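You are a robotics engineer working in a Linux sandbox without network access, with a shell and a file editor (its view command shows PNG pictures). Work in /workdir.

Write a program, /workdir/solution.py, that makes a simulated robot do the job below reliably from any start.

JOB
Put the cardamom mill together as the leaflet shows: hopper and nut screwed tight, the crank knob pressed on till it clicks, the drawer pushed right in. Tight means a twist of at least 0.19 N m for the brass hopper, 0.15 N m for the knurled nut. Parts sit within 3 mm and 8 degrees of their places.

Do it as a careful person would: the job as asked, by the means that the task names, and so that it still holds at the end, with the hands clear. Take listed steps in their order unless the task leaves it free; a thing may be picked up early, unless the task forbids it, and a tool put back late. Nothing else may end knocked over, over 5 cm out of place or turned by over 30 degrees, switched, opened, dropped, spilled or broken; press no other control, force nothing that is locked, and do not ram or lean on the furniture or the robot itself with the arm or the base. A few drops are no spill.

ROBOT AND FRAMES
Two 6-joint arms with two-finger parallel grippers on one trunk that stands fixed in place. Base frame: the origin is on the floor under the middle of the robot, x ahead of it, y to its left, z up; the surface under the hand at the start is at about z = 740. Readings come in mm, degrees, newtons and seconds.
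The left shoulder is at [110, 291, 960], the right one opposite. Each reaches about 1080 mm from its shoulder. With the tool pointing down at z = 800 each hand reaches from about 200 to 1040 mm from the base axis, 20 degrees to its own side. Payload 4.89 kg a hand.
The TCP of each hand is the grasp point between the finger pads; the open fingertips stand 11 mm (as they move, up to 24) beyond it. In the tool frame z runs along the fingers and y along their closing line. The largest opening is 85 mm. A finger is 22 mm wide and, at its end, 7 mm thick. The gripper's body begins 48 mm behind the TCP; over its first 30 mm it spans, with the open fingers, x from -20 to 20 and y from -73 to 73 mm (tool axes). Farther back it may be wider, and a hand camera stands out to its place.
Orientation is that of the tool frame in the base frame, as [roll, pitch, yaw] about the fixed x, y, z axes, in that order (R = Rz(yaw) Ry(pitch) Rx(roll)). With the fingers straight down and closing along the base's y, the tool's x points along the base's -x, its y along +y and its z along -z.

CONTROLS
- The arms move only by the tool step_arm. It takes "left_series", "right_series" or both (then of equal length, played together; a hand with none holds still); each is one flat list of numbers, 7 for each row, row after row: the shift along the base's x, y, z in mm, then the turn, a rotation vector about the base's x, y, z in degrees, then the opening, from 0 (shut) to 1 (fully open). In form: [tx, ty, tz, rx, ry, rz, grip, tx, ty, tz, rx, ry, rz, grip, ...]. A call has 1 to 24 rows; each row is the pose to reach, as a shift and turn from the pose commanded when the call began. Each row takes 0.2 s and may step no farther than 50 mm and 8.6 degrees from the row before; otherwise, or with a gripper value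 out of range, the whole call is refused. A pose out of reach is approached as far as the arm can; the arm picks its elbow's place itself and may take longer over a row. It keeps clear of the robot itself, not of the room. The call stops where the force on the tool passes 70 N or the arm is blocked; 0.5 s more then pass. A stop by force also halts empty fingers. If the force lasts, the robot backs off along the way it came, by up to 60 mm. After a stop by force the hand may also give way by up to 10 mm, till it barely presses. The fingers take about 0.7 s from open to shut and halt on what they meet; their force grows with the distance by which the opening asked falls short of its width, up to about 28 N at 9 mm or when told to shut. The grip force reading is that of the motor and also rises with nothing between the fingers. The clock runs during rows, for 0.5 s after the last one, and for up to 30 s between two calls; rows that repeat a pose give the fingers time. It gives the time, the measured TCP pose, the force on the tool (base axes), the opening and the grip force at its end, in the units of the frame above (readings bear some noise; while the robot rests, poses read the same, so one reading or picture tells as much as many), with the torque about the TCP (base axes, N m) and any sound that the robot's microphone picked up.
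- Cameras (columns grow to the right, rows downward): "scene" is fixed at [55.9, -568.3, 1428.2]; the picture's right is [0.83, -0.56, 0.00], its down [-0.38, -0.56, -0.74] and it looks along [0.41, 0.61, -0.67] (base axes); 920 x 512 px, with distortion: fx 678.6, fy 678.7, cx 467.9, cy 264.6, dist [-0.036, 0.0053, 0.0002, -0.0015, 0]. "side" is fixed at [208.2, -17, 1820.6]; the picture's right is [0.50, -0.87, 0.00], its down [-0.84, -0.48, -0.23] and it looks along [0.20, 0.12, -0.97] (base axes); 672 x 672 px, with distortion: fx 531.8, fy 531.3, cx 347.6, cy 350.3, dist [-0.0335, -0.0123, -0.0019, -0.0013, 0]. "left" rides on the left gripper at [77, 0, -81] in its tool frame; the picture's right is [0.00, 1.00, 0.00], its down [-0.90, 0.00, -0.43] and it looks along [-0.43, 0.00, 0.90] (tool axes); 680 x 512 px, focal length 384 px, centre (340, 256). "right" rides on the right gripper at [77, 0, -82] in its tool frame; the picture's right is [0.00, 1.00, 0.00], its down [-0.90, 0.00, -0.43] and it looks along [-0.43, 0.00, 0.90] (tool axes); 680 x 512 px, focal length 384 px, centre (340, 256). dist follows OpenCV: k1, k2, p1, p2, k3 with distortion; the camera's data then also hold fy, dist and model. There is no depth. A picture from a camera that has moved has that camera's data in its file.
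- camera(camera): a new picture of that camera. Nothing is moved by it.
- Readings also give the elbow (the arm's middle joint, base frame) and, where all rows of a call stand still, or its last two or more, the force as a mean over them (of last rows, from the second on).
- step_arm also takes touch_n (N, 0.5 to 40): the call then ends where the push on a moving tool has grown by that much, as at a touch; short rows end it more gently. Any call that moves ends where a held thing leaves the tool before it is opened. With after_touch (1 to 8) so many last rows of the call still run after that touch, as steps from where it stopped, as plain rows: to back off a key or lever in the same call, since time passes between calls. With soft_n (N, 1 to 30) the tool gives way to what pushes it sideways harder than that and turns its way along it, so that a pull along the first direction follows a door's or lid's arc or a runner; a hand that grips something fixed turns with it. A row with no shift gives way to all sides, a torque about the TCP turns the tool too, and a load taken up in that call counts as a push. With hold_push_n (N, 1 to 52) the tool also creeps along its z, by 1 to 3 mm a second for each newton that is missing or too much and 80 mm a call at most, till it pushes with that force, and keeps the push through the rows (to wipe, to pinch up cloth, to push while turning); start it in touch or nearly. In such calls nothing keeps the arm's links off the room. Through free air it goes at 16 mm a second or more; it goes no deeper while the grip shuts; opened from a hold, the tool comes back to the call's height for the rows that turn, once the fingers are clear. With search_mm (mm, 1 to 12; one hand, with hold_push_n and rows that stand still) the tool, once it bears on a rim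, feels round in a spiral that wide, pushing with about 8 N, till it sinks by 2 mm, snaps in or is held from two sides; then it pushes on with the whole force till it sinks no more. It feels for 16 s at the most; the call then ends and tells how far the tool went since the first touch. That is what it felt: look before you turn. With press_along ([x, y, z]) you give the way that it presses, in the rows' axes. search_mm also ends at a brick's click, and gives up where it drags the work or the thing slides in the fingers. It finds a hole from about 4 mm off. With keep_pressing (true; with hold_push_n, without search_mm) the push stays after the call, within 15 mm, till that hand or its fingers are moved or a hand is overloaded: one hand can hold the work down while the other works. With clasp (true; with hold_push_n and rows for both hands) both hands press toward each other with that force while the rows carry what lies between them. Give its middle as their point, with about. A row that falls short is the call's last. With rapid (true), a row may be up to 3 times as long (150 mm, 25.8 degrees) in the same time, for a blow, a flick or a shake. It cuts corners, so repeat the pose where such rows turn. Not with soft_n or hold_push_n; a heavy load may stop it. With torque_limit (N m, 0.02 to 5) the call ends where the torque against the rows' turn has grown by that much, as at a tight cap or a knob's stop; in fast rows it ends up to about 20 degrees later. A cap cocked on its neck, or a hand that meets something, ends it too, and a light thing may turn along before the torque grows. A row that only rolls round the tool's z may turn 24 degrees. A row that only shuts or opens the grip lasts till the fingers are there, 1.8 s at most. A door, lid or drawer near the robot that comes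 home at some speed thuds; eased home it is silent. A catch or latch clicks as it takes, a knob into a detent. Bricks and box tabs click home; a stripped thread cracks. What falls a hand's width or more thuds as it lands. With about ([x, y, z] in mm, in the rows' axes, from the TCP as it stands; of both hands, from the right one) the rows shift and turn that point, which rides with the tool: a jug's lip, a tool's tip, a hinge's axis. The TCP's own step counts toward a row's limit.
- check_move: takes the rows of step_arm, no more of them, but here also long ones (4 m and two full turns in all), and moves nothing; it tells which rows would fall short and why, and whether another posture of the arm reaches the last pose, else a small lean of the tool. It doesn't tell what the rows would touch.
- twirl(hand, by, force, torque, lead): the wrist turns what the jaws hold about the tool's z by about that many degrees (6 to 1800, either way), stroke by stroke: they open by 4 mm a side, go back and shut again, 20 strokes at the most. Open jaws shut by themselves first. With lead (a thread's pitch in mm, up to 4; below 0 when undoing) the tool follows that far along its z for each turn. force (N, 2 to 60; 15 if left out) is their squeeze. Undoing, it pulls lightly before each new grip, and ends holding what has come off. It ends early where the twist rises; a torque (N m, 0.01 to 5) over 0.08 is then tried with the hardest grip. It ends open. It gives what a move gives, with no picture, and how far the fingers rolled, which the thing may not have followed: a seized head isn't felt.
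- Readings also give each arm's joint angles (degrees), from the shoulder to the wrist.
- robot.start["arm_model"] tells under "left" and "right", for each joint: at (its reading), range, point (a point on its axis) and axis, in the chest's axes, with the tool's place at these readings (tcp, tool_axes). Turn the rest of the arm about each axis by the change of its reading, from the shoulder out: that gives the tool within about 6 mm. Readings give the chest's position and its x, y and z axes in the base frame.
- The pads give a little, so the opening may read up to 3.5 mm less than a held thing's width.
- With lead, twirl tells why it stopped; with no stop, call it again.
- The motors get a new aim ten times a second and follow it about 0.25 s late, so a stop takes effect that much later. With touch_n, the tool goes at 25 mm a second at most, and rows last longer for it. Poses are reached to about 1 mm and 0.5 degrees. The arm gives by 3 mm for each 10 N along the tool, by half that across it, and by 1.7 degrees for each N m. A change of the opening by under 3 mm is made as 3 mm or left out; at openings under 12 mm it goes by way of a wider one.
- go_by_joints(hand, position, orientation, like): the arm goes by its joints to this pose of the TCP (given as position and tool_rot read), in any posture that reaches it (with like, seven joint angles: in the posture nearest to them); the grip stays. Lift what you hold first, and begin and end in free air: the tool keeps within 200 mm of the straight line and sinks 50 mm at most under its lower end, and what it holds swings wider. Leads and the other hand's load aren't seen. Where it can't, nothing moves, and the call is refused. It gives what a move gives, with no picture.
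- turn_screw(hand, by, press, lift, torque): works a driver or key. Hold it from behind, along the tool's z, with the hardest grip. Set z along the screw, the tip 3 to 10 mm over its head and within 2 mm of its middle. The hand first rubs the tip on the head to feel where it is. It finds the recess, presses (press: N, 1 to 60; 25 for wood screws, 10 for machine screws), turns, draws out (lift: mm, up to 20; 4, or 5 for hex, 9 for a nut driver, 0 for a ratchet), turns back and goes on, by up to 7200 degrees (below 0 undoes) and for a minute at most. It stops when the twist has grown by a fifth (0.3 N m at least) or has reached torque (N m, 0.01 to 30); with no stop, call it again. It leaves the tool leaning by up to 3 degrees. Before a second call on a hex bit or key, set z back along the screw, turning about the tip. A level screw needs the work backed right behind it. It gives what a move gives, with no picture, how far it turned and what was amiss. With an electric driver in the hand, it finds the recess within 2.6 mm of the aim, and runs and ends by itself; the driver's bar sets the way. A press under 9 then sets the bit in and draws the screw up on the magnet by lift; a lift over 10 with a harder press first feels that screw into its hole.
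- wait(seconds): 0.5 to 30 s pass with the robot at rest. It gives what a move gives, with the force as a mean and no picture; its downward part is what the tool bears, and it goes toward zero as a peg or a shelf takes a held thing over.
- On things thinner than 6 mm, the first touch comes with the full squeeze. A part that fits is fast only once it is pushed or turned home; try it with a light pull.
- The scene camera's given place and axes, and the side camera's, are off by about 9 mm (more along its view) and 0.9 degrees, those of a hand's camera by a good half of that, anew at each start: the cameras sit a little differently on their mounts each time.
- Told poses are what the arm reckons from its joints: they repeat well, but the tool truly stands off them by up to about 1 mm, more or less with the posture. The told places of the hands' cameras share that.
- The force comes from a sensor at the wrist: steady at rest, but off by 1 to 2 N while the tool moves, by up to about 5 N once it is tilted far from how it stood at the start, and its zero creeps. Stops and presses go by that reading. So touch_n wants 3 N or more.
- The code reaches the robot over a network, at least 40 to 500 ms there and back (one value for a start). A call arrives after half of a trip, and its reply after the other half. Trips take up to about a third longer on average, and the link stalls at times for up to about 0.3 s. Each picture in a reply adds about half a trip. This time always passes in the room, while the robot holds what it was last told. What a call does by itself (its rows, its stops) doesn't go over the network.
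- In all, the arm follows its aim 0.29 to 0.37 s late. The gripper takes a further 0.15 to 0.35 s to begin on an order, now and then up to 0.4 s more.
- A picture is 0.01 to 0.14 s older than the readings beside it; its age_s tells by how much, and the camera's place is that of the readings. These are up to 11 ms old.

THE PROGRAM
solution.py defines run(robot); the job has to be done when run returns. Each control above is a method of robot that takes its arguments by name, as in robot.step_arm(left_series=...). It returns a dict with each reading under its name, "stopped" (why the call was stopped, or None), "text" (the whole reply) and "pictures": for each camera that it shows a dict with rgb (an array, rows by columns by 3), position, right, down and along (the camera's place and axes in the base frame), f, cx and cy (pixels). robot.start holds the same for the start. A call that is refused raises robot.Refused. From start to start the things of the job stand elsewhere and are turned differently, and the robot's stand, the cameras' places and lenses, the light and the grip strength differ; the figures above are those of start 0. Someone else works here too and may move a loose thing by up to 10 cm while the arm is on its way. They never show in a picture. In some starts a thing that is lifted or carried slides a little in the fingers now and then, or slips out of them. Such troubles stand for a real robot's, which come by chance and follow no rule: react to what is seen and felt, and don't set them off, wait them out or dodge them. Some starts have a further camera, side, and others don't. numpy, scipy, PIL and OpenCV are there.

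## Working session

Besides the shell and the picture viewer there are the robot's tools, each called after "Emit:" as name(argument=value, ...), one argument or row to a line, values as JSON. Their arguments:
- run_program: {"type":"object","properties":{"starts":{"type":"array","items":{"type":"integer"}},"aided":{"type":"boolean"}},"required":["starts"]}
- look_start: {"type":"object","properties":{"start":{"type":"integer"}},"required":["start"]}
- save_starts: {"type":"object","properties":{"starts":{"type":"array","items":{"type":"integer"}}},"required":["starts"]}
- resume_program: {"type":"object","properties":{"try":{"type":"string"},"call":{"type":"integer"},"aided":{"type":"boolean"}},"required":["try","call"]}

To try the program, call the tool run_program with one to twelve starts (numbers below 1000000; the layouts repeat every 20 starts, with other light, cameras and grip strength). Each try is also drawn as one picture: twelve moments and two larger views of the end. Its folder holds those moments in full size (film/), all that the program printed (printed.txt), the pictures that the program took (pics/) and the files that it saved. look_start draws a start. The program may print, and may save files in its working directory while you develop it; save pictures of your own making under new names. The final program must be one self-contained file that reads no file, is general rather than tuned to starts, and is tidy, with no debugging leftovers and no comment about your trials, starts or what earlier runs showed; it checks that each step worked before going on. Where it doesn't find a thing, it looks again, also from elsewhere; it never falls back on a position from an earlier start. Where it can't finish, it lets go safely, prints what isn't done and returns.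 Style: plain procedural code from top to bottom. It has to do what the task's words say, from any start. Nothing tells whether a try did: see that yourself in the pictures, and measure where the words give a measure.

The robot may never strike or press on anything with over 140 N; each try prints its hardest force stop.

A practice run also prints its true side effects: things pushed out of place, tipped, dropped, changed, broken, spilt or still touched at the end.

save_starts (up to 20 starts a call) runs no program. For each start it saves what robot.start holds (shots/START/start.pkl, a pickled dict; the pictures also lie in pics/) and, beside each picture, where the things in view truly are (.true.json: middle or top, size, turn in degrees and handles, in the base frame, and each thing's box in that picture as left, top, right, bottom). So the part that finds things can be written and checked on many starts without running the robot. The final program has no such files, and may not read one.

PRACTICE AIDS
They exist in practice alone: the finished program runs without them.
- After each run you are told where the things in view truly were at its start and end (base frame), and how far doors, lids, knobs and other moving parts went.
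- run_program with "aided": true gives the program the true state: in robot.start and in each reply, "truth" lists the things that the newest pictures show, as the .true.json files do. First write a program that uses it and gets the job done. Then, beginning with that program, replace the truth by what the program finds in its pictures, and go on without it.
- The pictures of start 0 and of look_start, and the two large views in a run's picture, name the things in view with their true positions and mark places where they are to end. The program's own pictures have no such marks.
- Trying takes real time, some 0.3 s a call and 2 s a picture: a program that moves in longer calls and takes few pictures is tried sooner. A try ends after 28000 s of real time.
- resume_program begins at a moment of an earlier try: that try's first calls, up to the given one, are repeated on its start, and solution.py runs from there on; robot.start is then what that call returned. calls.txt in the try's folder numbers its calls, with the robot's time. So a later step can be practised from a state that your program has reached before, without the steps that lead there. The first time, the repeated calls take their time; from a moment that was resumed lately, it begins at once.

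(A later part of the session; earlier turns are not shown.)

```bash
cd /workdir; cat src/e_arm.py src/h_plan.py
```

```text
# ---------------------------------------------------------------- the arms

HANDS = ("right", "left")
SIDE = {"left": 1, "right": -1}
state = {}
places = {}   # the pose of each thing that has been found
mounted = {}  # the parts on the mill, with their poses in the cabinet's frame


class Trouble(Exception):
    """A step did not work out."""


class OutOfReach(Trouble):
    """A move was not begun, as the arm would not have got there."""


def call(control, **arguments):
    reply = getattr(state["robot"], control)(**arguments)
    state["now"].update(reply)
    if any(line.startswith("heard") and ("snap" in line or "click" in line) for line in reply["text"].splitlines()):
        state["fast"].add("knob")
    dev_call(control, arguments, reply)  # DEV
    return reply


def tool(hand):
    now = state["now"]
    return frame(now[hand + "_position"], Rotation.from_euler("xyz", now[hand + "_tool_rot"], degrees=True).as_matrix())


def opening(hand):
    return float(state["now"][hand + "_opening"])


def force(hand):
    return np.array(state["now"][hand + "_contact_force"], float)


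def load(hand):
    """The weight that the hand bears at rest."""
    call("wait", seconds=0.5)
    return -force(hand)[2]


def pointing(p, yaw=0.0, lean=0.0):
    """A tool pose with the fingers down; a lean above 0 takes the camera up and over the TCP."""
    return frame(p, rot(Z * yaw) @ rot(Y * lean) @ DOWN)


def wrist(hand, place, axis):
    """For a TCP and the tool's z: the wrist's middle, the way the arm points, and the second wrist joint's axis."""
    middle = place - 242 * axis
    way = (middle - [60, 420 * SIDE[hand], 0]) * [1, 1, 0]
    ahead = rot(Z * SIDE[hand] * np.degrees(np.arcsin(min(1, 134 / norm(way))))) @ unit(way)
    return middle, ahead, unit(np.cross(axis, np.cross(Z, ahead)))


def to_numbers(hand, pose):
    """A tool pose as place, swing from the vertical and roll of the last joint: straight lines in these stay in range."""
    across = wrist(hand, pose[:3, 3], pose[:3, 2])[2]
    return np.r_[pose[:3, 3], swing(-Z, pose[:3, 2])[:2], heading(-across @ pose[:3, :3])]


def to_pose(hand, numbers):
    axis = rot([numbers[3], numbers[4], 0]) @ -Z
    across = wrist(hand, numbers[:3], axis)[2]
    return frame(numbers[:3], np.c_[-across, np.cross(across, axis), axis] @ rot(Z * -numbers[5]))


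def path(hand, start, goals, step=46.0, degrees=7.5):
    poses, a = [], to_numbers(hand, start)
    for goal in goals:
        b = to_numbers(hand, goal)
        fine = [to_pose(hand, a + (b - a) * k / 8) for k in range(9)]
        turned = max(norm(rotvec(p[:3, :3] @ q[:3, :3].T)) for p, q in zip(fine, fine[1:])) * 8
        n = int(max(1, np.ceil(norm((b - a)[:3]) / step), np.ceil(turned / degrees)))
        poses += [to_pose(hand, a + (b - a) * k / n) for k in range(1, n + 1)]
        a = b
    return poses


def series(hand, poses):
    """The poses as rows. A turn is counted on past a half turn, so that it keeps its sense."""
    aim, rows, turned = state["aim"][hand], [], np.zeros(3)
    for pose in poses:
        vector = rotvec(pose[:3, :3] @ aim[:3, :3].T)
        turned = min((vector + k * unit(vector) for k in (0, -360, 360)), key=lambda other: norm(other - turned))
        rows += [*(pose[:3, 3] - aim[:3, 3]), *turned, state["grip"][hand] / 85]
    return {hand + "_series": [float(number) for number in rows]}


def play(hand, poses, **options):
    """Runs through the poses and tells whether it was stopped. state["aim"] keeps the commanded pose."""
    for first in range(0, len(poses), 24):
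        part = poses[first:first + 24]
        stopped = call("step_arm", **series(hand, part), **options)["stopped"]
        state["aim"][hand] = tool(hand) if stopped or "hold_push_n" in options else part[-1]
        if hand in state["held"] and ("left the tool" in (stopped or "") or opening(hand) < 3):
            raise Trouble(f"the {state['held'].pop(hand)[0]} slipped out")
        if "blocked" in (stopped or ""):
            state["barred"].append((hand, tool(hand)))
            raise Trouble(f"the {hand} arm met something")
        if stopped:
            return True
    return False


def move(hand, *goals, step=46.0, degrees=7.5):
    """A move through free air, made good once if it ends off its last goal."""
    for _ in range(2):
        poses = path(hand, state["aim"][hand], goals, step, degrees)
        stopped = play(hand, poses + poses[-1:] * 2)
        state["aim"][hand], goals = tool(hand), goals[-1:]
        miss = norm((tool(hand) - goals[0])[:3, 3])
        if stopped or miss < 1.5:
            break
    if stopped or miss > 4:
        state["barred"].append((hand, goals[0]))
        raise Trouble(f"the {hand} arm was held up")


def feel(hand, *goals, step=2.5, touch=3):
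    """A slow move that ends at a touch; tells whether there was one."""
    poses = path(hand, state["aim"][hand], goals, step)
    return play(hand, poses + poses[-1:] * 2, touch_n=touch)


def set_grip(hand, width):
    width = float(np.clip(width, 0, 85))
    if width != state["grip"][hand]:
        state["grip"][hand] = width
        play(hand, [state["aim"][hand]])


def look(hand):
    picture = state["robot"].camera(camera=hand)["pictures"][hand]
    view = make_view(picture, hand, tool(hand), opening(hand))
    dev_saw(hand, picture, view)  # DEV
    return view
# ---------------------------------------------------------------- keeping clear and choosing grips

ANY = range(0, 360, 15)
# The ways to hold each part, the best first: its width, the place (x, y), the fingertips' heights and the hand's turns.
HOLDS = {
    "shaft": [(10, (0, 0), heights, range(30, 390, 60)) for heights in ((74, 79), (66,), (50, 35, 20))],
    "cone burr": [(19.7, (0, 0), (15.5, 18), ANY)],
    "ring burr": [(38.8, (0, 0), (12, 15), (0, 180, 20, 200, 160, 340)), (47.6, (0, 0), (12, 15), (90, 270))],
    "hopper": [(56.8, (0, 0), (46, 49), ANY)],
    "bearing ring": [(57, (0, 0), (8, 10), ANY)],
    "lid": [(56.8, (0, 0), (2, 4, 6), ANY)],
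    "crank": [(19.8, (0, 0), (2, 4, 7), (0, 180)), (19.8, (0, 0), (7,), (90, 270)), (13.4, (30, 0), (1.5,), (0, 180)),
              (7, (70, 0), (11, 14), ANY)],
    "washer": [(21.8, (0, 0), (height,), ANY) for height in (-1, 2.5)],
    "nut": [(25.6, (0, 0), (4, 7), ANY)],
    "knob": [(28, (0, 0), (18, 21), ANY)],
    "drawer": [(56, (0, -26), (12, 18), (90, 270)), (56, (0, 10), (12, 18), (90, 270))],
}
# The hand's greatest lean at the mill; how far a part may slide home by itself; its tilt when it lies on its side.
MOST_LEAN = {"shaft": 80, "cone burr": 30, "ring burr": 40, "hopper": 0, "nut": 0, "washer": 10, "knob": 60, "drawer": 40}
MOST_FALL = {"cone burr": 80, "ring burr": 32, "lid": 10, "washer": 11}
LYING = {"cone burr": 99, "knob": 83, "ring burr": 90, "hopper": 90, "bearing ring": 90, "nut": 90, "crank": 90,
         "shaft": 90, "drawer": 90}
# How much wider than a part the fingers open, and from how far back they come to it.
SPARE = 16
BACK = shift(0, 0, -45)


def block(xs, ys, zs, gap):
    """Points all over the faces of a box."""
    points = np.stack(np.meshgrid(*(np.linspace(a, b, int((b - a) / gap) + 2) for a, b in (xs, ys, zs))), -1)
    outer = np.ones(points.shape[:3], bool)
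    outer[1:-1, 1:-1, 1:-1] = False
    return points[outer]


@functools.cache
def hand_points(width):
    """Points on the fingers, and on the rest of the hand with its camera."""
    tip, gap = finger_reach(width), width / 2
    finger = np.vstack([block((-11, 11), (gap, gap + 7), (tip - 38, tip), 5),
                        block((-8, 8), (gap + 7, gap + 14), (tip - 39, tip - 7), 7),
                        block((-15, 15), (gap + 2, gap + 34), (tip - 62, tip - 34), 7)])
    body = [block((-20, 20), (-73, 73), (-78, -48), 11), block((-38, 38), (-45, 45), (-142, -78), 11),
            block((61, 93), (-16, 16), (-97, -65), 11), block((38, 85), (-16, 16), (-110, -95), 11)]
    return np.vstack([finger, finger * [1, -1, 1]]), np.vstack(body)


def room(things):
    """Height maps of the things, each grown by so many mm."""
    heights = height_map(things)
    forms = {2: cv2.MORPH_ELLIPSE, 8: cv2.MORPH_ELLIPSE, 16: cv2.MORPH_ELLIPSE, 50: cv2.MORPH_RECT}
    return {margin: cv2.dilate(heights, cv2.getStructuringElement(form, (margin + 1,) * 2))
            for margin, form in forms.items()}


def clearance(pose, width, maps, margins=(2, 8)):
    fingers, body = hand_points(width)
    return min(above(maps[margins[0]], apply(pose, fingers)).min(), above(maps[margins[1]], apply(pose, body)).min() - 3)


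def arm_points(hand, pose):
    """Points under the wrist's joints and the forearm, and the first wrist joint's place ahead of and above the shoulder."""
    middle, ahead, across = wrist(hand, pose[:3, 3], pose[:3, 2])
    first = middle - 100 * across
    end = first + SIDE[hand] * 127 * np.cross(Z, ahead)
    points = np.array([middle, first, (first + end) / 2, end, end - 80 * ahead, end - 160 * ahead])
    points[:, 2] -= 60, 65, 80, 100, 55, 10
    return points, (first - [60, 420 * SIDE[hand], 0]) @ ahead, first[2] - 960, ahead


def barred(hand, pose):
    """Whether the hand has already been unable to get to a pose like this one."""
    return any(other == hand and norm((failed - pose)[:3, 3]) < 50 and abs(failed - pose)[:3, :3].max() < 0.3
               for other, failed in state["barred"])


def strain(hand, poses, widths, maps):
    """How awkward the hardest of these poses is for the hand; infinite if it can't take one of them."""
    worst = 0.0
    for pose in poses:
        free = min(clearance(pose, width, maps) for width in widths)
        if free < 0 or barred(hand, pose):
            return np.inf
        points, out, up, ahead = arm_points(hand, pose)
        # The shares used of the arm's fold, its reach, the last joint's roll and the wrist's sideways bend.
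        used = np.array([150 / max(out, 1), np.hypot(out, up) / 800, to_numbers(hand, pose)[5] / 165,
                         pose[:3, 2] @ np.cross(Z, ahead) / 0.92])
        if abs(used).max() > 1 or above(maps[50], points).min() < 0 or abs(points[:, 1]).max() > state["breadth"]:
            return np.inf
        tight = 0.8 * (clearance(pose, widths[-1], maps, (8, 16)) < 0) + max(0, 2 - free) / 4
        across = max(0, -SIDE[hand] * pose[1, 3]) / 220 + (320 / norm(points[0, :2] - [60, -420 * SIDE[hand]])) ** 8
        worst = max(worst, 7 * (1 + pose[2, 2]) + (used ** 8).sum() + tight + across)
    return worst + 0.3 * (hand != state["hand"])


def easiest(options, widths, things, hands=HANDS):
    """Of the options, each a list of poses, the hand and the one that suit best; earlier ones are preferred."""
    maps = room(things)
    ways = [(strain(hand, poses, widths, maps) + k / len(options), hand, poses)
            for k, poses in enumerate(options) for hand in hands]
    cost, hand, poses = min(ways, key=lambda way: way[0], default=(np.inf, None, None))
    return (hand, poses) if cost < np.inf else (None, None)


def grips(name, pose, most_lean, holds=None):
    """The ways to take the part, each with its cost, width, turn, lean and the tool's pose in the part's frame."""
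    up, top = pose[2, :3], SHAPES[name]["hulls"][0][:, 2].max()
    for i, (width, (x, y), heights, turns) in enumerate(HOLDS[name][:holds]):
        if 45 < tilt(pose) < 135 and name in (*ROUND, "shaft"):
            turns = heading(up), heading(up) + 180
        elif turns is ANY:
            turns = np.add(ANY, heading(up))
        for angle, lean in itertools.product(turns, range(-170, 190, 10)):
            plumb = np.degrees(np.arctan2(up @ rot(Z * angle)[:, 0], up[2]))
            if abs(lean) > most_lean or abs(wrap(lean - plumb)) > 60:
                continue
            sine, cosine = abs(np.sin(np.radians(lean))), abs(np.cos(np.radians(lean)))
            # How far the fingertips go past the part's axis; at least their corners have to get there.
            depths = [depth for depth in (5, 2, 0, -2)[:1 if sine < 0.6 else 4 if name == "shaft" else 3]
                      if depth * sine ** 2 + 11 * cosine > 1.8]
            asides = (0, 5, -5) if lean == 0 and name in ROUND else (0,)
            for (j, height), (k, beyond), aside in itertools.product(enumerate(heights), enumerate(depths), asides):
                height = height + 11 * sine ** 2
                height = top - height if abs(lean) > 90 and name != "shaft" else height
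                place = pointing([x, y, height], angle, lean) @ shift(aside, 0, beyond * sine - finger_reach(width))
                yield dict(cost=i + 0.25 * j + 0.6 * (k + abs(aside)), width=width, angle=angle, lean=lean, pose=place)


def routes(name, pose, ways, goals, hands=HANDS):
    """How to bring the part to a goal in one of these grips, the easiest first, as (cost, hand, grip, goal).
    goals(hand, grip, maps) gives the goals with their costs."""
    maps, picks, found = room(all_but(name)), [], []
    for grip, hand in itertools.product(ways, hands):
        at, width = pose @ grip["pose"], grip["width"]
        for wide, more in ((width + SPARE, 0), (width + SPARE / 2, 2)):
            cost = grip["cost"] + more + strain(hand, [at, at @ BACK], (width, wide), maps)
            if cost < np.inf:
                picks.append((cost, hand, dict(grip, wide=wide)))
                break
    for cost, hand, grip in sorted(picks, key=lambda pick: pick[0]):
        if (found and cost > found[0][0]) or len(found) > 600:
            break
        found += [(cost + more, hand, grip, goal) for more, goal in goals(hand, grip, maps) if more < np.inf]
        found.sort(key=lambda route: route[0])
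    return found


def free_spots(name, near):
    """Flat, free places among the furniture, the nearest first."""
    heights, area = height_map(all_but(name)), np.zeros(SIZE, np.uint8)
    around = np.ones((int(min(SHAPES[name]["reach"], 40)) // 2 * 2 + 13,) * 2)
    corners = np.vstack([apply(places[thing], SHAPES[thing]["corners"]) for thing in FURNITURE if thing in places])
    cv2.fillConvexPoly(area, cv2.convexHull(cells(np.vstack([corners + 70 * Y, corners - 70 * Y]))), 1)
    flat = cv2.dilate(heights, around) == cv2.erode(heights, around)
    rows, columns = np.nonzero(flat & (heights < TABLE + 11) & (cv2.erode(area, around) > 0))
    points, spots = np.c_[CORNER + CELL * np.c_[columns, rows], heights[rows, columns]], []
    while len(points) and len(spots) < 8:
        spots.append(points[norm(points - near).argmin()])
        points = points[norm(points - spots[-1]) > 70]
    return spots


def resting(name, rest, near):
    """Goals (see routes) at which the part comes to rest at this tilt, out of the way."""
    spots = free_spots(name, near)
    if name == "shaft" and rest == 0:
        spots = [(places["draining board"] @ SOCKET)[:3, 3]] if "draining board" in places else []

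    def goals(hand, grip, maps):
        lying = laid(name, rot(Y * -rest * np.sign(grip["lean"])) @ rot(Z * -grip["angle"]))
        if name == "drawer" and lying[2, 1] > 0.5:  # it can't stand on its knob
            return
        for spot, yaw in itertools.product(spots, range(0, 360, 30)):
            goal, width = frame(spot, rot(Z * yaw)) @ lying, grip["width"]
            if above(maps[16], apply(goal, SHAPES[name]["corners"])).min() > -1:
                cost = strain(hand, [shift(0, 0, 2) @ goal @ grip["pose"]], (width, width + SPARE), maps)
                yield cost + norm(spot - near) / 200, goal
    return goals


def travel(hand, goal):
    """Rises straight up, passes over all that is in the way, and comes straight down to the goal."""
    start, maps, points = state["aim"][hand], room(places), np.vstack(hand_points(round(opening(hand))))
    if hand in state["held"]:
        name, held = state["held"][hand]
        points = np.vstack([points, apply(held, SHAPES[name]["corners"])])
    gap = 30 if hand in state["held"] else 10  # what is held may slide down in the fingers
    far = hand not in state["held"] and norm((goal - start)[:2, 3]) > 150
    heights = np.maximum(maps[16], TABLE + (215 if state["doubt"] else 150 if far else 65))
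    poses, levels = [start.copy(), *path(hand, start, [goal], 15, 2.5)], []
    for pose in poses:
        arm, out, _, ahead = arm_points(hand, pose)
        if pose is not poses[0] and pose is not poses[-1]:
            pose[:3, 3] += ahead * max(0, 150 - out)
        levels.append(pose[2, 3] + max(0, gap - above(heights, apply(pose, points)).min(), -above(maps[50], arm).min()))
    for k, pose in enumerate(poses):
        pose[2, 3] = max(levels[max(0, k - 4):k + 5])
    check = [*poses[::len(poses) // 20 + 1], poses[-1], goal]
    verdict = state["robot"].check_move(**series(hand, check))["text"]
    if "fall short" in verdict:
        log('check', verdict)  # DEV
        state["barred"].append((hand, goal))
        raise OutOfReach(f"the {hand} arm can't get there")
    rise, sink = ([pose] * (2 if pose[2, 3] > end[2, 3] + 5 else 0) for pose, end in ((poses[0], start), (poses[-1], goal)))
    move(hand, *rise, *poses[3:-1:3], *sink, goal, step=30 if hand in state["held"] and len(poses) < 4 else 48)


def park(hand):
    rest = pointing([470, 480 * SIDE[hand], 1200])
    if norm((state["aim"][hand] - rest)[:3, 3]) > 10:
        travel(hand, rest)


def use(hand):
    """Gets the other hand out of this one's way."""
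    if hand is None:
        raise Trouble("neither hand has room")
    state["hand"] = hand
    park(HANDS[1 - HANDS.index(hand)])
```

```bash
cd /workdir; cat src/g_find.py src/c_models.py
```

```text
# ---------------------------------------------------------------- finding things

TABLE = 740.0
CELL = 2.0
CORNER, SIZE = np.array([100.0, -750.0]), (750, 500)
FURNITURE = ("draining board", "bamboo board", "cabinet")
ROUND = ("cone burr", "ring burr", "hopper", "bearing ring", "lid", "washer", "nut", "knob")
DISCS = ("bearing ring", "lid", "washer")
ALIKE_OVER = ("bamboo board", "ring burr", "lid", "washer")
SPIN = {"shaft": 180, "cone burr": 60, "ring burr": 180, "bearing ring": 180}
# For each thing: its colour (see colour), and the angles about its y at which it can come to rest.
LOOKS = {
    "draining board": ((0.17, -0.28, 0.15), [0]),
    "bamboo board": ((0.16, -0.27, 0.06), [0]),
    "cabinet": ((0.35, -0.19, -0.54), [0]),
    "drawer": ((0.29, -0.35, -0.60), [0, 11, -11, 180]),
    "hopper": ((0.35, -1.05, -0.66), [0, 11, 21, 90, 180]),
    "bearing ring": ((0.00, 0.06, -0.80), [0, 11, 21, 164, 180]),
    "lid": ((0.22, -0.27, -0.09), [0, 11, 21]),
    "ring burr": ((0.03, 0.01, 0.00), [0, 11, 21, 90]),
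    "crank": ((0.87, 0.02, -0.78), [0, 10, -10, 170]),
    "knob": ((0.42, -0.29, -0.64), [0, 20, 68, 83, 100, 114, 180]),
    "nut": ((0.25, -0.99, -0.21), [0, 24, 90, 180]),
    "cone burr": ((0.04, -0.05, -0.85), [0, 26, 99, 180]),
    "washer": ((0.00, 0.06, 0.26), [0, 24]),
    "shaft": ((0.08, -0.08, -0.25), [90]),
}
# The turns about its x and y in which a thing may also lie after a fall.
TUMBLED = {"shaft": [(0, 0), (0, 81), (0, 86), (0, 94), (0, 99)], "crank": [(90, 0), (-90, 0), (0, 180)],
           "drawer": [(0, 90), (0, -90), (-90, 0), (8, 0), (-8, 0)], "bearing ring": [(0, 90)], "lid": [(0, 90)]}
# What tells a thing's front from its back, and the ways in which the rest of it looks the same.
MARKS = {
    "cabinet": (shape([], 2, [[(-25, 45, 12), (25, 45, 12)], *([(x, -45, 14), (x, -45, 46)] for x in (-29, 29)),
                              *([(x, -43, 12), (x, -25, 12)] for x in (-29, 29))]), [np.eye(4), turn(Z, 180)]),
    "drawer": (shape(SHAPES["drawer"]["solids"][2:], 1.2),
               [np.eye(4), turn(Z, 180), shift(0, 0, 35) @ turn(X, 180), shift(0, 0, 35) @ turn(Y, 180)]),
}
# How much better a thing has to fit upside down than upright to count as overturned. An overturned nut shows
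# all the edges of an upright one, and its neck's as well.
DOUBT_OVERTURNED = {"drawer": 0.2, "nut": -0.08}
SOCKET = shift(-42.5, 110, 10)


def cells(points):
    """Column and row of the points in a map of the table."""
    return np.clip(np.round((points[..., :2] - CORNER) / CELL), 0, np.array(SIZE[::-1]) - 1).astype(np.int32)


def all_but(*names):
    return {name: pose for name, pose in places.items() if name not in names}


def height_map(things):
    heights = np.full(SIZE, TABLE, np.float32)
    hulls = [apply(pose, hull) for name, pose in things.items() for hull in SHAPES[name]["hulls"]]
    for hull in sorted(hulls, key=lambda hull: hull[:, 2].max()):
        cv2.fillConvexPoly(heights, cv2.convexHull(cells(hull)), float(hull[:, 2].max()))
    return heights


def above(heights, points):
    """How far the points lie above the map."""
    index = cells(points)
    return points[..., 2] - heights[index[..., 1], index[..., 0]]


def edge_field(view, level):
    """The view's edges on a map at this level, as vectors at twice their angle, and how well each cell is seen."""
    eye, fine = view["camera"][:3, 3], (SIZE[1] * 2, SIZE[0] * 2)
    lens = np.array([[view["f"], 0, view["centre"][0]], [0, view["f"], view["centre"][1]], [0, 0, 1]])
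    warp = lens @ view["camera"][:3, :3].T @ np.c_[X * CELL / 2, Y * CELL / 2, [*CORNER, level] - eye]
    tensor = np.zeros((*SIZE, 3), np.float32)
    for channel in cv2.split(view["image"]):
        flat = np.sqrt(cv2.warpPerspective(channel, warp, fine, flags=cv2.INTER_LINEAR | cv2.WARP_INVERSE_MAP) + 6)
        gx, gy = cv2.Sobel(flat, -1, 1, 0, scale=1 / 8), cv2.Sobel(flat, -1, 0, 1, scale=1 / 8)
        for k, (a, b) in enumerate(((gx, gx), (gx, gy), (gy, gy))):
            tensor[..., k] += cv2.GaussianBlur(a * b, (0, 0), 0.9)[::2, ::2]
    xx, xy, yy = cv2.split(tensor)
    seen = cv2.erode(view["open"], np.ones((9, 9)), borderValue=0)
    seen = cv2.warpPerspective(seen, warp * [2, 2, 1], SIZE[::-1], flags=cv2.INTER_NEAREST | cv2.WARP_INVERSE_MAP)
    ys, xs = np.ogrid[:SIZE[0], :SIZE[1]]
    away = np.hypot(CORNER[0] + CELL * xs - eye[0], CORNER[1] + CELL * ys - eye[1]) / (eye[2] - level)
    seen = seen * np.clip(1.2 - away, 0, 0.6).astype(np.float32) * 1000
    return np.dstack([(xx - yy) / (xx + yy + 0.04) * seen, 2 * xy / (xx + yy + 0.04) * seen, seen]).astype(np.int16)


def edge_layers(views, before):
    """A function that gives, for a height, how clearly all views show an edge of each of 4 directions at each cell.
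    An edge at right angles to one of these counts below 0. It can leave out the edges that were there before."""
    level, angles = TABLE + 25, np.arange(4) * np.pi / 4
    now, then = ([(view["camera"][:3, 3], edge_field(view, level)) for view in group] for group in (views, before))

    def merged(fields, height):
        total = 0
        for eye, field in fields:
            scale = (eye[2] - height) / (eye[2] - level)
            warp = np.c_[np.eye(2) * scale, (eye[:2] - CORNER) / CELL * (1 - scale)]
            total = total + cv2.warpAffine(field, warp, SIZE[::-1])
        x, y, seen = cv2.split(total.astype(np.float32))
        edges = (x * float(np.cos(a)) + y * float(np.sin(a)) for a in angles)
        return np.array([(100 * edge / (seen + 300)).astype(np.int8) for edge in edges])

    @functools.lru_cache(32)
    def layer(height, only_new):
        edges = merged(now, height)
        return edges - np.clip(merged(then, height), np.minimum(edges, 0), np.maximum(edges, 0)) if only_new else edges
    return layer


def laid(name, R):
    """The pose of a thing that is turned so, with its middle over the origin and its lowest point at height 0."""
    pose = frame(R=R) @ frame(-SHAPES[name]["middle"])
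    return shift(0, 0, -apply(pose, SHAPES[name]["corners"])[:, 2].min()) @ pose


def candidates(name, rest, layer, feet, count):
    """The poses at which the edges of a thing, resting so and seen from above, match best."""
    model, R = SHAPES[name], rot([*rest, 0])
    base = laid(name, R)
    points, tangents = outline_points(model, apply(inv(base), Z * 5000))
    points, tangents = apply(base, points), tangents @ R.T
    top = ~hidden(model, base, points, Z * 5000) & (abs(tangents[:, 2]) < 0.8)
    chosen = np.random.default_rng(0).permutation(np.flatnonzero(top))[:70]
    points, normals = points[chosen], np.arctan2(tangents[chosen, 1], tangents[chosen, 0]) + np.pi / 2
    swept = min(model["reach"], 100) * (norm(R[:2, 2]) if name in (*ROUND, "shaft") else 1)
    rim = int(norm(points[:, :2]).max() / CELL) + 1 if name not in FURNITURE else 90
    rows, columns = SIZE[0] - 2 * rim, SIZE[1] - 2 * rim
    best, which, poses = np.full((rows, columns), -9999, np.int16), np.zeros((rows, columns), np.int16), []
    for foot, yaw in itertools.product(feet, np.linspace(0, 360, int(swept * 1.7) + 1, endpoint=False)):
        offsets = np.round(points @ rot(Z * yaw)[:2].T / CELL).astype(int) + rim
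        directions = np.round((normals + np.radians(yaw)) * 8 / np.pi).astype(int) % 8
        total = np.zeros((rows, columns), np.int16)
        for (i, j), direction, height in zip(offsets, directions, np.round((points[:, 2] + foot) / 3) * 3):
            count_in = np.add if direction < 4 else np.subtract
            count_in(total, layer(height)[direction % 4][j:j + rows, i:i + columns], out=total)
        which[total > best] = len(poses)
        np.maximum(best, total, out=best)
        poses.append(shift(0, 0, foot) @ turn(Z, yaw) @ base)
    found = []
    for _ in range(count):
        j, i = np.unravel_index(best.argmax(), best.shape)
        found.append(shift(*(CORNER + CELL * np.array([i + rim, j + rim]))) @ poses[which[j, i]])
        best[max(0, j - 4):j + 5, max(0, i - 4):i + 5] = -9999
    return found


def seeing(views, pose, model, most=6):
    """The views that show the thing best."""
    points = apply(pose, model["inside"][:20])
    worth = [in_sight(view, points).mean() / norm(view["camera"][:3, 3] - points[0]) for view in views]
    return [views[k] for k in np.argsort(worth)[::-1][:most] if worth[k] > 0]


def colour(name, pose, views):
    """The thing's redness, blueness and brightness, as logarithms of its ratio to the table's grey."""
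    points, shades = apply(pose, SHAPES[name]["inside"]), []
    for view in views:
        shown = points[in_sight(view, points)]
        if len(shown) > 20:
            pixels = np.maximum(sample(view["image"], project(view, shown)[None])[0], 0)
            r, g, b = np.log((pixels + 4) / (view["grey"] + 4)).T
            shades.append(np.median([r - g, b - g, g], axis=1))
    return np.median(shades, axis=0) if shades else np.full(3, 9.0)


def unlikeness(name, pose, views):
    return norm((colour(name, pose, views) - LOOKS[name][0]) / [0.12, 0.2, 0.35])


def neighbours(name, pose):
    """The other things, held ones too, that are near enough to hide some of this one."""
    things = {**places, **{part: tool(hand) @ held for hand, (part, held) in state["held"].items()}}
    if name == "cabinet":
        things.update({part: pose @ at for part, at in mounted.items()})
    return [(SHAPES[other], at) for other, at in things.items()
            if other not in (name, "leaflet", *FURNITURE[:2]) and norm((at - pose)[:2, 3]) < 100]


def scan(name, poses, views, **options):
    """Tries many poses briefly, then fits the likeliest ones well."""
    tries = [fit(SHAPES[name], pose, views[:3], spreads=(2.5, 1.5, 1), **options) for pose in poses]
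    tries.sort(key=lambda result: -result[1])
    return best_fit(SHAPES[name], [pose for pose, _ in tries[:3]], views, spreads=(2, 1.5, 1, 1, 0.8, 0.8), **options)


def marks_shown(name, pose, views):
    """The share of the thing's marks that the views confirm."""
    return fit(MARKS[name][0], pose, views, (0.4, 0.4, 0.4, 0.1, 0.1, 0.1), (1, 0.8), [(SHAPES[name], pose)])[1]


def gap_under(name, pose):
    """How far the thing would surely float over what it lies on; below 0, how far it would be sunk into it."""
    heights, corners = height_map(all_but(name)), apply(pose, SHAPES[name]["corners"])
    least, most = (above(change(heights, np.ones((5, 5))), corners).min() for change in (cv2.dilate, cv2.erode))
    return float(np.clip(0, least, most))


def fit_turns(name, pose, views, **options):
    """Fits a thing at all the turns at which it looks much the same, end for end too."""
    model, results = SHAPES[name], []
    marks, flips = MARKS.get(name, (None, [np.eye(4), frame(model["middle"]) @ turn(X, 180) @ frame(-model["middle"])]))
    for flip in flips[:1] if name in ALIKE_OVER else flips:
        poses = [pose @ flip @ turn(Z, angle) @ shift(0, 0, along) for angle in range(0, SPIN.get(name, 1), 12)
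                 for along in ((0, -5, 5) if name in ROUND else (0,))]
        at, score = scan(name, poses, views, **options)
        marked = marks_shown(name, at, views) if marks else 0
        unsupported = 0.05 * np.clip(abs(gap_under(name, at)) - 2, 0, 3) * (name in ROUND)
        overturned = (tilt(at) > 135) * DOUBT_OVERTURNED.get(name, 0.04)
        results.append((score + marked - overturned - unsupported, at, score))
    log('flips', name, np.array([r[0] for r in results]))  # DEV
    return max(results, key=lambda result: result[0])[1:]


def search(name, views, layer, feet):
    """Looks for the thing all over the table; gives its pose, or None. One that has gone from its first place may lie
    any way up, and in two surveys out of three it is looked for only among what the first views didn't show."""
    model, heights, (first_views, first_places) = SHAPES[name], height_map(all_but(name)), state["first"]
    slack = (5, 5, 1, 0.1, 0.1, 5) if name in FURNITURE else (4, 4, 3, 10, 10, 10)
    only_new = name in first_places and state["surveys"] % 3 != 1

    def background(pose):
        if not only_new or norm((first_places[name] - pose)[:3, 3]) < 25:
            return 0.18
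        return max(0.18, fit(model, pose, seeing(first_views, pose, model), (1, 1, 1, 1, 1, 1), (1, 0.8))[1])

    rests, count, poses, found = [(0, angle) for angle in LOOKS[name][1]], 6, [], []
    if name in first_places:
        rests, count, poses = rests + TUMBLED.get(name, []), 24 if name == "shaft" else 10, [first_places[name]]
    if name == "shaft" and "draining board" in places:
        poses += [places["draining board"] @ SOCKET @ turn(axis, angle) for axis in (X, Y) for angle in (-3, 0, 3)]
    for rest in rests:
        poses += candidates(name, rest, functools.partial(layer, only_new=only_new), feet, count)
    for pose in poses:
        near = seeing(views, pose, model)
        unlike = unlikeness(name, pose, near)
        if unlike < 3.5 and np.mean(above(heights, apply(pose, model["inside"])) > -2) > 0.6:
            pose, score = fit(model, pose, near, slack)
            edges = np.mean([len(visible_edges(model, pose, view)[0]) for view in near]) / len(model["corners"])
            afloat = max(0, above(heights, apply(pose, model["corners"])).min() - 4)
            found.append(((score - background(pose)) * edges ** 0.35 * np.exp(-(unlike / 4) ** 2 - afloat / 10), pose))
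    if not found:
        return None
    pose = max(found, key=lambda entry: entry[0])[1]
    near = seeing(views, pose, model, 12 if name in MARKS else 6)
    options = dict(slack=slack, others=neighbours(name, pose))
    pose, score = fit_turns(name, pose, near, **options)
    if score < 0.45 and name not in FURNITURE:
        # It may well be there, but lie in another way, or lean on something.
        spot = frame(apply(pose, model["middle"]))
        angles = range(0, 181 if name in ROUND else 360, 18) if state["surveys"] > 1 else [90]
        poses = [spot @ turn(Z, yaw) @ shift(aside) @ laid(name, rot([*rest, 0]))
                 for rest in {*rests, *itertools.product([0], angles)} for yaw in range(0, 360, 20) for aside in (-5, 0, 5)]
        poses = [shift(0, 0, -above(heights, apply(at, model["corners"])).min()) @ at for at in poses]
        other, better = fit_turns(name, scan(name, poses, near, **options)[0], near, **options)
        log('other way', name, '%.2f %.2f' % (score, better), ps(other))  # DEV
        pose, score = (other, better) if better > score + 0.05 else (pose, score)
    log('search', name, ps(pose), '%.2f' % score, 'before %.2f' % background(pose), np.sort([f[0] for f in found])[::-1][:5], colour(name, pose, seeing(views, pose, model)))  # DEV
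    if name in FURNITURE:
        pose = frame([*pose[:2, 3], TABLE], rot(Z * heading(pose[:3, 0])))
    return pose if score > background(pose) + 0.2 else None


def find_leaflet(points):
    """Takes the plane that slopes away from the robot and holds most of the high points for the leaflet,
    and notes the room it may fill."""
    points = points[above(height_map(places), points) > 25]
    if len(points) < 30:
        return
    a, b, c = points[np.random.default_rng(0).integers(len(points), size=(3, 2000))]
    normals = unit(np.cross(b - a, c - a))
    sloping = (abs(abs(normals[:, 2:]) - 0.45) < 0.15) & (normals[:, :1] * np.sign(normals[:, 2:]) < -0.55)
    on = (abs(normals @ points.T - (normals * a).sum(1)[:, None]) < 4) & sloping
    points = points[on[on.sum(1).argmax()]]
    if len(points) < 30:
        return
    middle = points.mean(0)
    normal = np.linalg.svd(points - middle, full_matrices=False)[2][2]
    back = -unit(normal * [1, 1, 0]) * np.sign(normal[2])
    slope, along = abs(normal[2]) / norm(normal[:2]), np.cross(back, Z)
    left, right = np.sort((points - middle) @ along)[[1, -2]]
    places["leaflet"] = frame(middle - (back * slope + Z) * (middle[2] - TABLE), np.c_[along, back, Z])
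    ends = min(left, right - 425), max(right, left + 425)
    steps = [np.array([(x, y, z + 10) for x in ends for y in (z * slope - 3, 200)]) for z in range(0, 270, 10)]
    SHAPES["leaflet"] = dict(hulls=steps)
    log('leaflet', len(points), ps(places["leaflet"]), slope, ends)  # DEV
def tube(inner, outer, low, high, place=np.eye(4)):
    return lathe([(inner, low), (outer, low), (outer, high), (inner, high)], place)


def peg(radius, low, high, place=np.eye(4)):
    return lathe([(0, low), (radius, low), (radius, high - 0.8), (radius - 0.8, high), (0, high)], place)


# Each thing in its own frame: the origin is under its axis or middle, and z is up as it stands on the mill.
SHAPES = {
    "cabinet": shape([box(-65, 65, -75, 75, 0, 12), box(-46, 46, -45, 45, 12, 51), box(-50, 50, -50, 50, 51, 76),
                      box(-29, 29, -60, 36, 12, 51, hole=True), tube(20.3, 24.3, 76, 86),
                      box(-26, 26, -4.5, 4.5, 76, 88, hole=True), dict(tube(0, 4.3, 50, 77), hole=True)], 3),
    "shaft": shape([tube(0, 4, 0, 18), hexagon(10, 18, 103.6), box(-3.5, 3.5, -3.5, 3.5, 103.6, 114.6),
                    peg(2.9, 114.6, 129.5)], 1.2),
    "cone burr": shape([lathe([(0, 0), (13.2, 0), (13.2, 3.7), (9.85, 14.7), (9.85, 26), (0, 26)]),
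                        hexagon(10.6, -0.1, 26.1, hole=True)], 1),
    "ring burr": shape([tube(14.5, 19.4, 0, 22), box(18, 23.8, -3, 3, 0, 22), box(-23.8, -18, -3, 3, 0, 22)]),
    "hopper": shape([lathe([(25.4, 0), (29.1, 0), (29.1, 20), (28.4, 22), (28.4, 57.9), (25.4, 57.2), (25.4, 26.5),
                            (16.3, 26.5), (16.3, 22), (25.4, 22)])], 2),
    "bearing ring": shape([lathe([(21, 0), (24.5, 0), (24.5, 6.2), (28.5, 6.2), (28.5, 14), (21, 14)]),
                           tube(6.25, 10, 0, 14), box(9, 23, -3, 3, 4.5, 14), box(-23, -9, -3, 3, 4.5, 14)], 2),
    "lid": shape([lathe([(6.5, 0), (28.4, 0), (28.4, 10), (7.7, 10), (6.5, 8.8)])], 2),
    "crank": shape([box(-9.9, 9.9, -9.9, 9.9, 0, 11.8), box(9.9, 77.8, -6.7, 6.7, 0.3, 5.7), peg(3.5, 5.7, 23.5, shift(70)),
                    box(-3.8, 3.8, -3.8, 3.8, -0.1, 11.9, hole=True)]),
    "washer": shape([tube(3.8, 10.9, 0, 4)], 1),
    "nut": shape([lathe([(3.4, 0), (9, 0), (9, 5), (12.8, 5), (12.8, 15), (4, 15), (3.4, 14.4)])], 1),
    "knob": shape([lathe([(3.5, 0), (11.2, 0), (11.2, 19), (13.75, 24.9), (13.75, 29.7), (12.5, 32), (9.5, 33.7), (0, 33.7),
                          (0, 20), (3.5, 20)])], 1.2),
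    "drawer": shape([box(-28, 28, -40, 40, 0, 35), box(-24, 24, -36.2, 36.2, 4, 36, hole=True),
                     lathe([(0, 0), (5, 0), (5, 9.2), (7.8, 9.2), (7.8, 18), (0, 18)],
                           shift(0, -40, 20) @ turn(X, 90))], 2.5),
    "draining board": shape([box(-85, 85, -150, 150, 0, 10), box(-46.5, -38.5, -60, -20, 10, 18),
                             box(20.5, 64.5, -111.5, -103.5, 10, 18), box(20.5, 64.5, -61.5, -53.5, 10, 18),
                             tube(6.5, 13.5, 10, 27, shift(-42.5, 110))], 4),
    "bamboo board": shape([box(-95, 95, -150, 150, 0, 10)], 4),
}
```

```bash
cd /workdir; cat sumlog.py; cat show.py; cat droptest.py; cat devhooks.py
```

```text
"""usage: sumlog.py dir... : compact summary of the logs"""
import sys,re
for d in sys.argv[1:]:
    L=open(d+'/log.txt').read().splitlines()
    print('#####',d,L[-1][:20])
    out=[];pecks=0;cur=''
    for l in L:
        m=re.match(r'\[(\d+) v(\d+) c(\d+)\] (.*)',l)
        if not m: continue
        t,v,c,r=m.groups();w=r.split()
        if w[0]=='==':
            if w[1]=='survey': out.append(f'\n  <survey {t}>')
            elif 'pick' in w: out.append(f'\n  {t} v{v} {w[1]}:')
            elif 'turn' in w or w[1]=='cabinet': out.append(f'\n  {t} v{v} {w[1]}:')
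        elif w[0]=='route': out.append(('L' if 'left' in r else 'R')+('' if 'True' in r else '(stage)'))
        elif w[0]=='close': out.append('c'+w[-3][1:])
        elif w[0]=='held': out.append('h'+'/'.join(x[1:] for x in re.findall(r'\] (\d\.\d\d)',r)))
        elif w[0]=='peck': out.append(('z' if '] 3 z' in r else '>')+re.search(r'z (\S+)',r).group(1))
        elif w[0]=='inspect': out.append('far'+w[-3]+'('+w[-1][1:]+')')
        elif w[0]=='TROUBLE': out.append(f'\n   !!! {t} v{v} '+r[8:])
        elif w[0]=='call' and 'twist at the wrist rose' not in r: out.append('{'+r.strip()[5:150]+'}')
        elif w[0]=='slide': out.append('y'+re.findall(r'-?[\d.]+',r)[1])
        elif w[0] in('touched','check','shift'): out.append('{'+r[:130]+'}')
        elif w[0]=='crank' and w[1]=='off': out.append('off'+' '.join(w[3:]))
        elif w[0]=='cabinet' and 'moved' in w and float(w[w.index('moved')-1])<0.55: out.append('cab'+w[w.index('moved')-1])
    print(' '.join(out))
"""usage: show.py dir name nums... : overlay of places[name] (or held) in those views -> /tmp/o.png"""
import sys
from dev import *
d,name=sys.argv[1:3];nums=[int(x) for x in sys.argv[3:]]
ims=[]
for v in views(d,nums=nums):
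    if name=='full': ims.append(v['rgb']);continue
    P=dict(v['places']);P.update({n:v['tool']@h for hand,(n,h) in v['held'].items() if hand==v['hand']})
    items=[(SHAPES[name],P[name])]
    ims+= [overlay(v,items,half=max(45,SHAPES[name]['reach']*1.2),dots=k) for k in (0,1)]
tile(ims,4 if name!='full' else 2,'/tmp/o.png')
# practice only: opens the fingers once for some parts on the first carry, to exercise the recovery
MAXFAIL=18
_travel=travel
RNG=np.random.default_rng()
_names=['shaft','hopper','bearing ring','lid','crank','nut','knob','drawer','cone burr','ring burr','washer']
_w=np.array([1,1,.7,1,1.2,1,1,1.5,.4,.4,.4])
_w=np.array([1.3,1,1,.7,1.5,0,1,0,.6,.6,0])
DROPPED=set(_names)-{'nut','washer','drawer'}-set(str(n) for n in RNG.choice(_names,3,replace=False,p=_w/_w.sum()))
def travel(hand,goal):
    if hand in state['held'] and state['tag'].endswith('_put') and state['held'][hand][0] not in DROPPED:
        name=state['held'][hand][0];DROPPED.add(name)
        a=state['aim'][hand];d=(goal-a)[:3,3]*[1,1,0];far=RNG.uniform(0,min(200,max(5,norm(d)-100)))
        up=shift(0,0,RNG.uniform(35,65) if name!='shaft' else 30)@a
        if name!='shaft': up[:3,:3]=rot(up[:3,1 if name!='drawer' else 0]*RNG.uniform(-25,25))@up[:3,:3]
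        _travel(hand,frame(unit(d)*far+RNG.normal(0,8,3)*[1,1,0])@up)
        log('DROP',name,tool(hand)[:3,3]);state['held'].pop(hand)
        set_grip(hand,opening(hand)+14)
        raise Trouble(f'the {name} was dropped for practice')
    _travel(hand,goal)
import pickle, time, os, json
np.set_printoptions(precision=2,suppress=True,linewidth=250)
DEVN=[0,0,0];DEVT=time.process_time()
def dev_saw(hand,picture,view):
    DEVN[0]+=1;view['n']=DEVN[0]
    d=dict(f=picture['f'],cx=picture['cx'],cy=picture['cy'],jpg=cv2.imencode('.png',picture['rgb'])[1],tool=view['tool'],hand=hand,opening=opening(hand),mount=state['mount'][hand],held=dict(state['held']),clock=state['now']['clock'],tag=state.get('tag'),grey=state['grey'].get(hand),places=dict(places),mounted=dict(mounted),leaflet=SHAPES.get('leaflet'))
    pickle.dump(d,open(f'v{DEVN[0]:03d}_{hand}_{state.get("tag")}.pkl','wb'))
def log(*a):
    with open('log.txt','a') as f: print('[%.0f v%d c%d]'%(state['now']['clock'],DEVN[0],DEVN[1]),*a,file=f)
def stage(t): state['tag']=t.replace(' ','_');log('==',t,'cpu %.0f'%(time.process_time()-DEVT))
def ps(T): return f"{T[:3,3]} yaw {heading(T[:3,0]):.1f} tilt {T[:2,2]*57.3}"
def dev_call(control,arguments,reply):
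    DEVN[1]+=1
    extra=[l[:200] for l in reply['text'].split('\n') if l and not l.startswith(('clock','left_','right_','chest','right joints','left joints','stopped','fingers rolled','strokes','the commanded pose now','hardest press','stops so far'))]
    s=reply['stopped']
    if extra or (s and 'changed by as much as was asked' not in s): log('   call',control,s,extra)
def dev_steps(steps): return steps
def dev_done(steps): pass
def dev_fail():
    DEVN[2]+=1
    return 12*(DEVN[2]>=MAXFAIL)
MAXFAIL=22
def dev_trace(e):
    import traceback
    if not isinstance(e,Trouble): log('TROUBLE CRASH',traceback.format_exc().replace('\n',' // '))
```

```bash
cd /workdir; grep -n "drawer" runs/039_start238/log.txt | cut -c1-260 | head -60; cat runs/039_start238/printed.txt | tail -30 | cut -c1-200
```

```text
11:[72 v15 c21] flips drawer [1.04 0.68 0.58 0.69]
12:[72 v15 c21] search drawer [276.33 164.58 749.7 ] yaw 25.7 tilt [0.11 0.29] 0.61 before 0.18 [0.29 0.26 0.18 0.16 0.16] [ 0.31 -0.45 -0.71]
87:[331 v47 c93] still drawer 0.64 0.8
125:[473 v68 c135] still drawer 0.55 0.2
147:[577 v83 c161] still drawer 0.63 1.0
199:[826 v110 c215] still drawer 0.58 0.5
251:[1016 v137 c270] still drawer 0.59 0.3
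283:[1141 v158 c310] still drawer 0.62 0.9
300:[1231 v173 c337] still drawer 0.61 0.3
346:[1606 v198 c409] still drawer 0.62 0.8
397:[1785 v218 c472] == drawer pick cpu 300
398:[1794 v220 c474] flips drawer [0.91 0.67 0.75 0.39]
399:[1794 v220 c474] close drawer [275.93 165.22 750.  ] yaw 25.2 tilt [-0.12 -0.4 ] 0.51 unlike 0.8
400:[1794 v220 c474] route drawer right True pick [288.31 138.6  780.3    9.44   4.14  63.71] place [369.09 -47.25 783.58  -1.49  -9.86 -46.24] 0.0
401:[1799 v221 c476] close drawer [275.86 165.39 749.61] yaw 25.2 tilt [-0.01 -0.29] 0.63 unlike 1.0
402:[1804 v221 c478] gripped drawer 56.0 off [-0.3   0.06 -1.02] F [0.5 0.  0.6]
403:[1806 v221 c479] == drawer put cpu 301
404:[1809 v221 c480] DROP drawer [293.  113.4 855.5]
405:[1811 v221 c481] TROUBLE drawer the drawer was dropped for practice
410:[1866 v233 c498] flips drawer [1.1  0.7  0.49 0.63]
411:[1866 v233 c498] search drawer [259.76 115.68 750.49] yaw 33.3 tilt [ 0.15 -0.24] 0.61 before 0.18 [0.23 0.19 0.19 0.19 0.18] [ 0.31 -0.4  -0.83]
412:[1866 v233 c498] == drawer pick cpu 342
413:[1908 v235 c501] flips drawer [0.99 0.75 0.78 0.42]
414:[1908 v235 c501] close drawer [258.79 115.76 749.68] yaw 33.6 tilt [-0.06 -0.34] 0.59 unlike 0.5
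415:[1908 v235 c501] route drawer right True pick [274.91  91.25 780.02   8.67   5.48  74.58] place [369.09 -47.25 783.58  -1.49  -9.86 -46.24] 0.0
416:[1913 v236 c503] close drawer [258.71 115.99 749.44] yaw 33.5 tilt [ 0.07 -0.21] 0.65 unlike 0.7
417:[1919 v236 c505] gripped drawer 56.0 off [-0.21 -0.56 -0.78] F [0.2 0.5 0.8]
418:[1920 v236 c506] == drawer put cpu 344
419:[1927 v237 c508] held drawer | [-0.15 -0.39  0.01] [-0.13  0.17 -0.01] 0.65 | [-0.14 -0.38  0.  ] [-0.16  0.17 -0.03] 0.66
422:[1936 v237 c511] == drawer push cpu 345
424:[1954 v237 c518] == drawer inspect cpu 345
426:[1960 v239 c521] inspect drawer [ 1.14 -8.33 12.21] yaw -1.0 tilt [-0.78  0.33] far 2.6 score 0.49
427:[1960 v239 c521] TROUBLE drawer the drawer isn't on its seat
432:[2014 v251 c537] flips drawer [0.34 0.4  0.23 0.17]
433:[2014 v251 c537] flips drawer [0.32 0.29 0.3  0.32]
434:[2014 v251 c537] other way drawer 0.23 0.19 [450.98 240.83 791.3 ] yaw -0.8 tilt [53.43 -0.1 ]
435:[2014 v251 c537] search drawer [463.28 251.23 746.89] yaw 90.3 tilt [ 2.44 -7.95] 0.23 before 0.18 [0.03 0.02 0.02 0.02 0.01] [ 0.18 -0.29  0.1 ]
436:[2014 v251 c537] TROUBLE drawer the drawer isn't found
441:[2096 v263 c553] flips drawer [0.42 0.43 0.22 0.23]
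442:[2096 v263 c553] flips drawer [0.31 0.33 0.11 0.1 ]
443:[2096 v263 c553] other way drawer 0.27 0.23 [463.49 242.74 746.98] yaw -1.4 tilt [-0.66  2.58]
444:[2096 v263 c553] search drawer [474.58 251.12 750.62] yaw -89.9 tilt [ 4.45 -2.35] 0.27 before 0.18 [0.04 0.04 0.04 0.04 0.03] [ 0.18 -0.29  0.17]
445:[2096 v263 c553] TROUBLE drawer the drawer isn't found
450:[2179 v275 c569] flips drawer [0.42 0.36 0.15 0.22]
451:[2179 v275 c569] flips drawer [0.26 0.21 0.38 0.42]
452:[2179 v275 c569] other way drawer 0.26 0.25 [526.3  239.33 747.64] yaw 179.9 tilt [ 1.61 -6.8 ]
453:[2179 v275 c569] search drawer [530.38 239.81 744.38] yaw -179.9 tilt [ 2.15 -6.93] 0.26 before 0.18 [0.05 0.04 0.04 0.04 0.04] [ 0.18 -0.28  0.08]
454:[2179 v275 c569] TROUBLE drawer the drawer isn't found
459:[2262 v287 c585] flips drawer [0.37 0.39 0.2  0.19]
460:[2262 v287 c585] flips drawer [0.31 0.34 0.34 0.3 ]
461:[2262 v287 c585] other way drawer 0.24 0.21 [448.81 239.28 782.14] yaw -5.9 tilt [-54.71   1.89]
462:[2262 v287 c585] search drawer [426.23 251.27 746.03] yaw 89.9 tilt [ 1.44 -6.03] 0.24 before 0.18 [0.04 0.03 0.03 0.03 0.02] [ 0.17 -0.28  0.11]
463:[2262 v287 c585] TROUBLE drawer the drawer isn't found
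468:[2344 v299 c601] flips drawer [0.23 0.35 0.53 0.43]
469:[2344 v299 c601] flips drawer [0.31 0.34 0.32 0.29]
470:[2344 v299 c601] other way drawer 0.41 0.18 [384.07 -26.14 844.24] yaw 93.0 tilt [57.25  2.43]
471:[2344 v299 c601] search drawer [407.81 -27.29 725.17] yaw -8.4 tilt [-0.02  2.41] 0.41 before 0.18 [0.05 0.04 0.04 0.03 0.03] [ 0.29 -0.17 -0.49]
472:[2344 v299 c601] == drawer pick cpu 773
473:[2344 v299 c601] TROUBLE drawer there is no way to take the drawer as it lies
478:[2427 v311 c617] flips drawer [0.55 0.49 0.6  0.58]
ring burr: the ring burr was dropped for practice
hopper: the hopper slipped out
hopper: the hopper was dropped for practice
lid: the lid isn't where it was
washer: the washer was dropped for practice
nut: the nut slipped out
nut: the nut was dropped for practice
knob: the knob was dropped for practice
drawer: the drawer was dropped for practice
drawer: the drawer isn't on its seat
drawer: the drawer isn't found
drawer: the drawer isn't found
drawer: the drawer isn't found
drawer: the drawer isn't found
drawer: there is no way to take the drawer as it lies
drawer: the drawer isn't found
drawer: the drawer isn't found
drawer: the drawer isn't found
Not done: drawer, last check of the crank
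```

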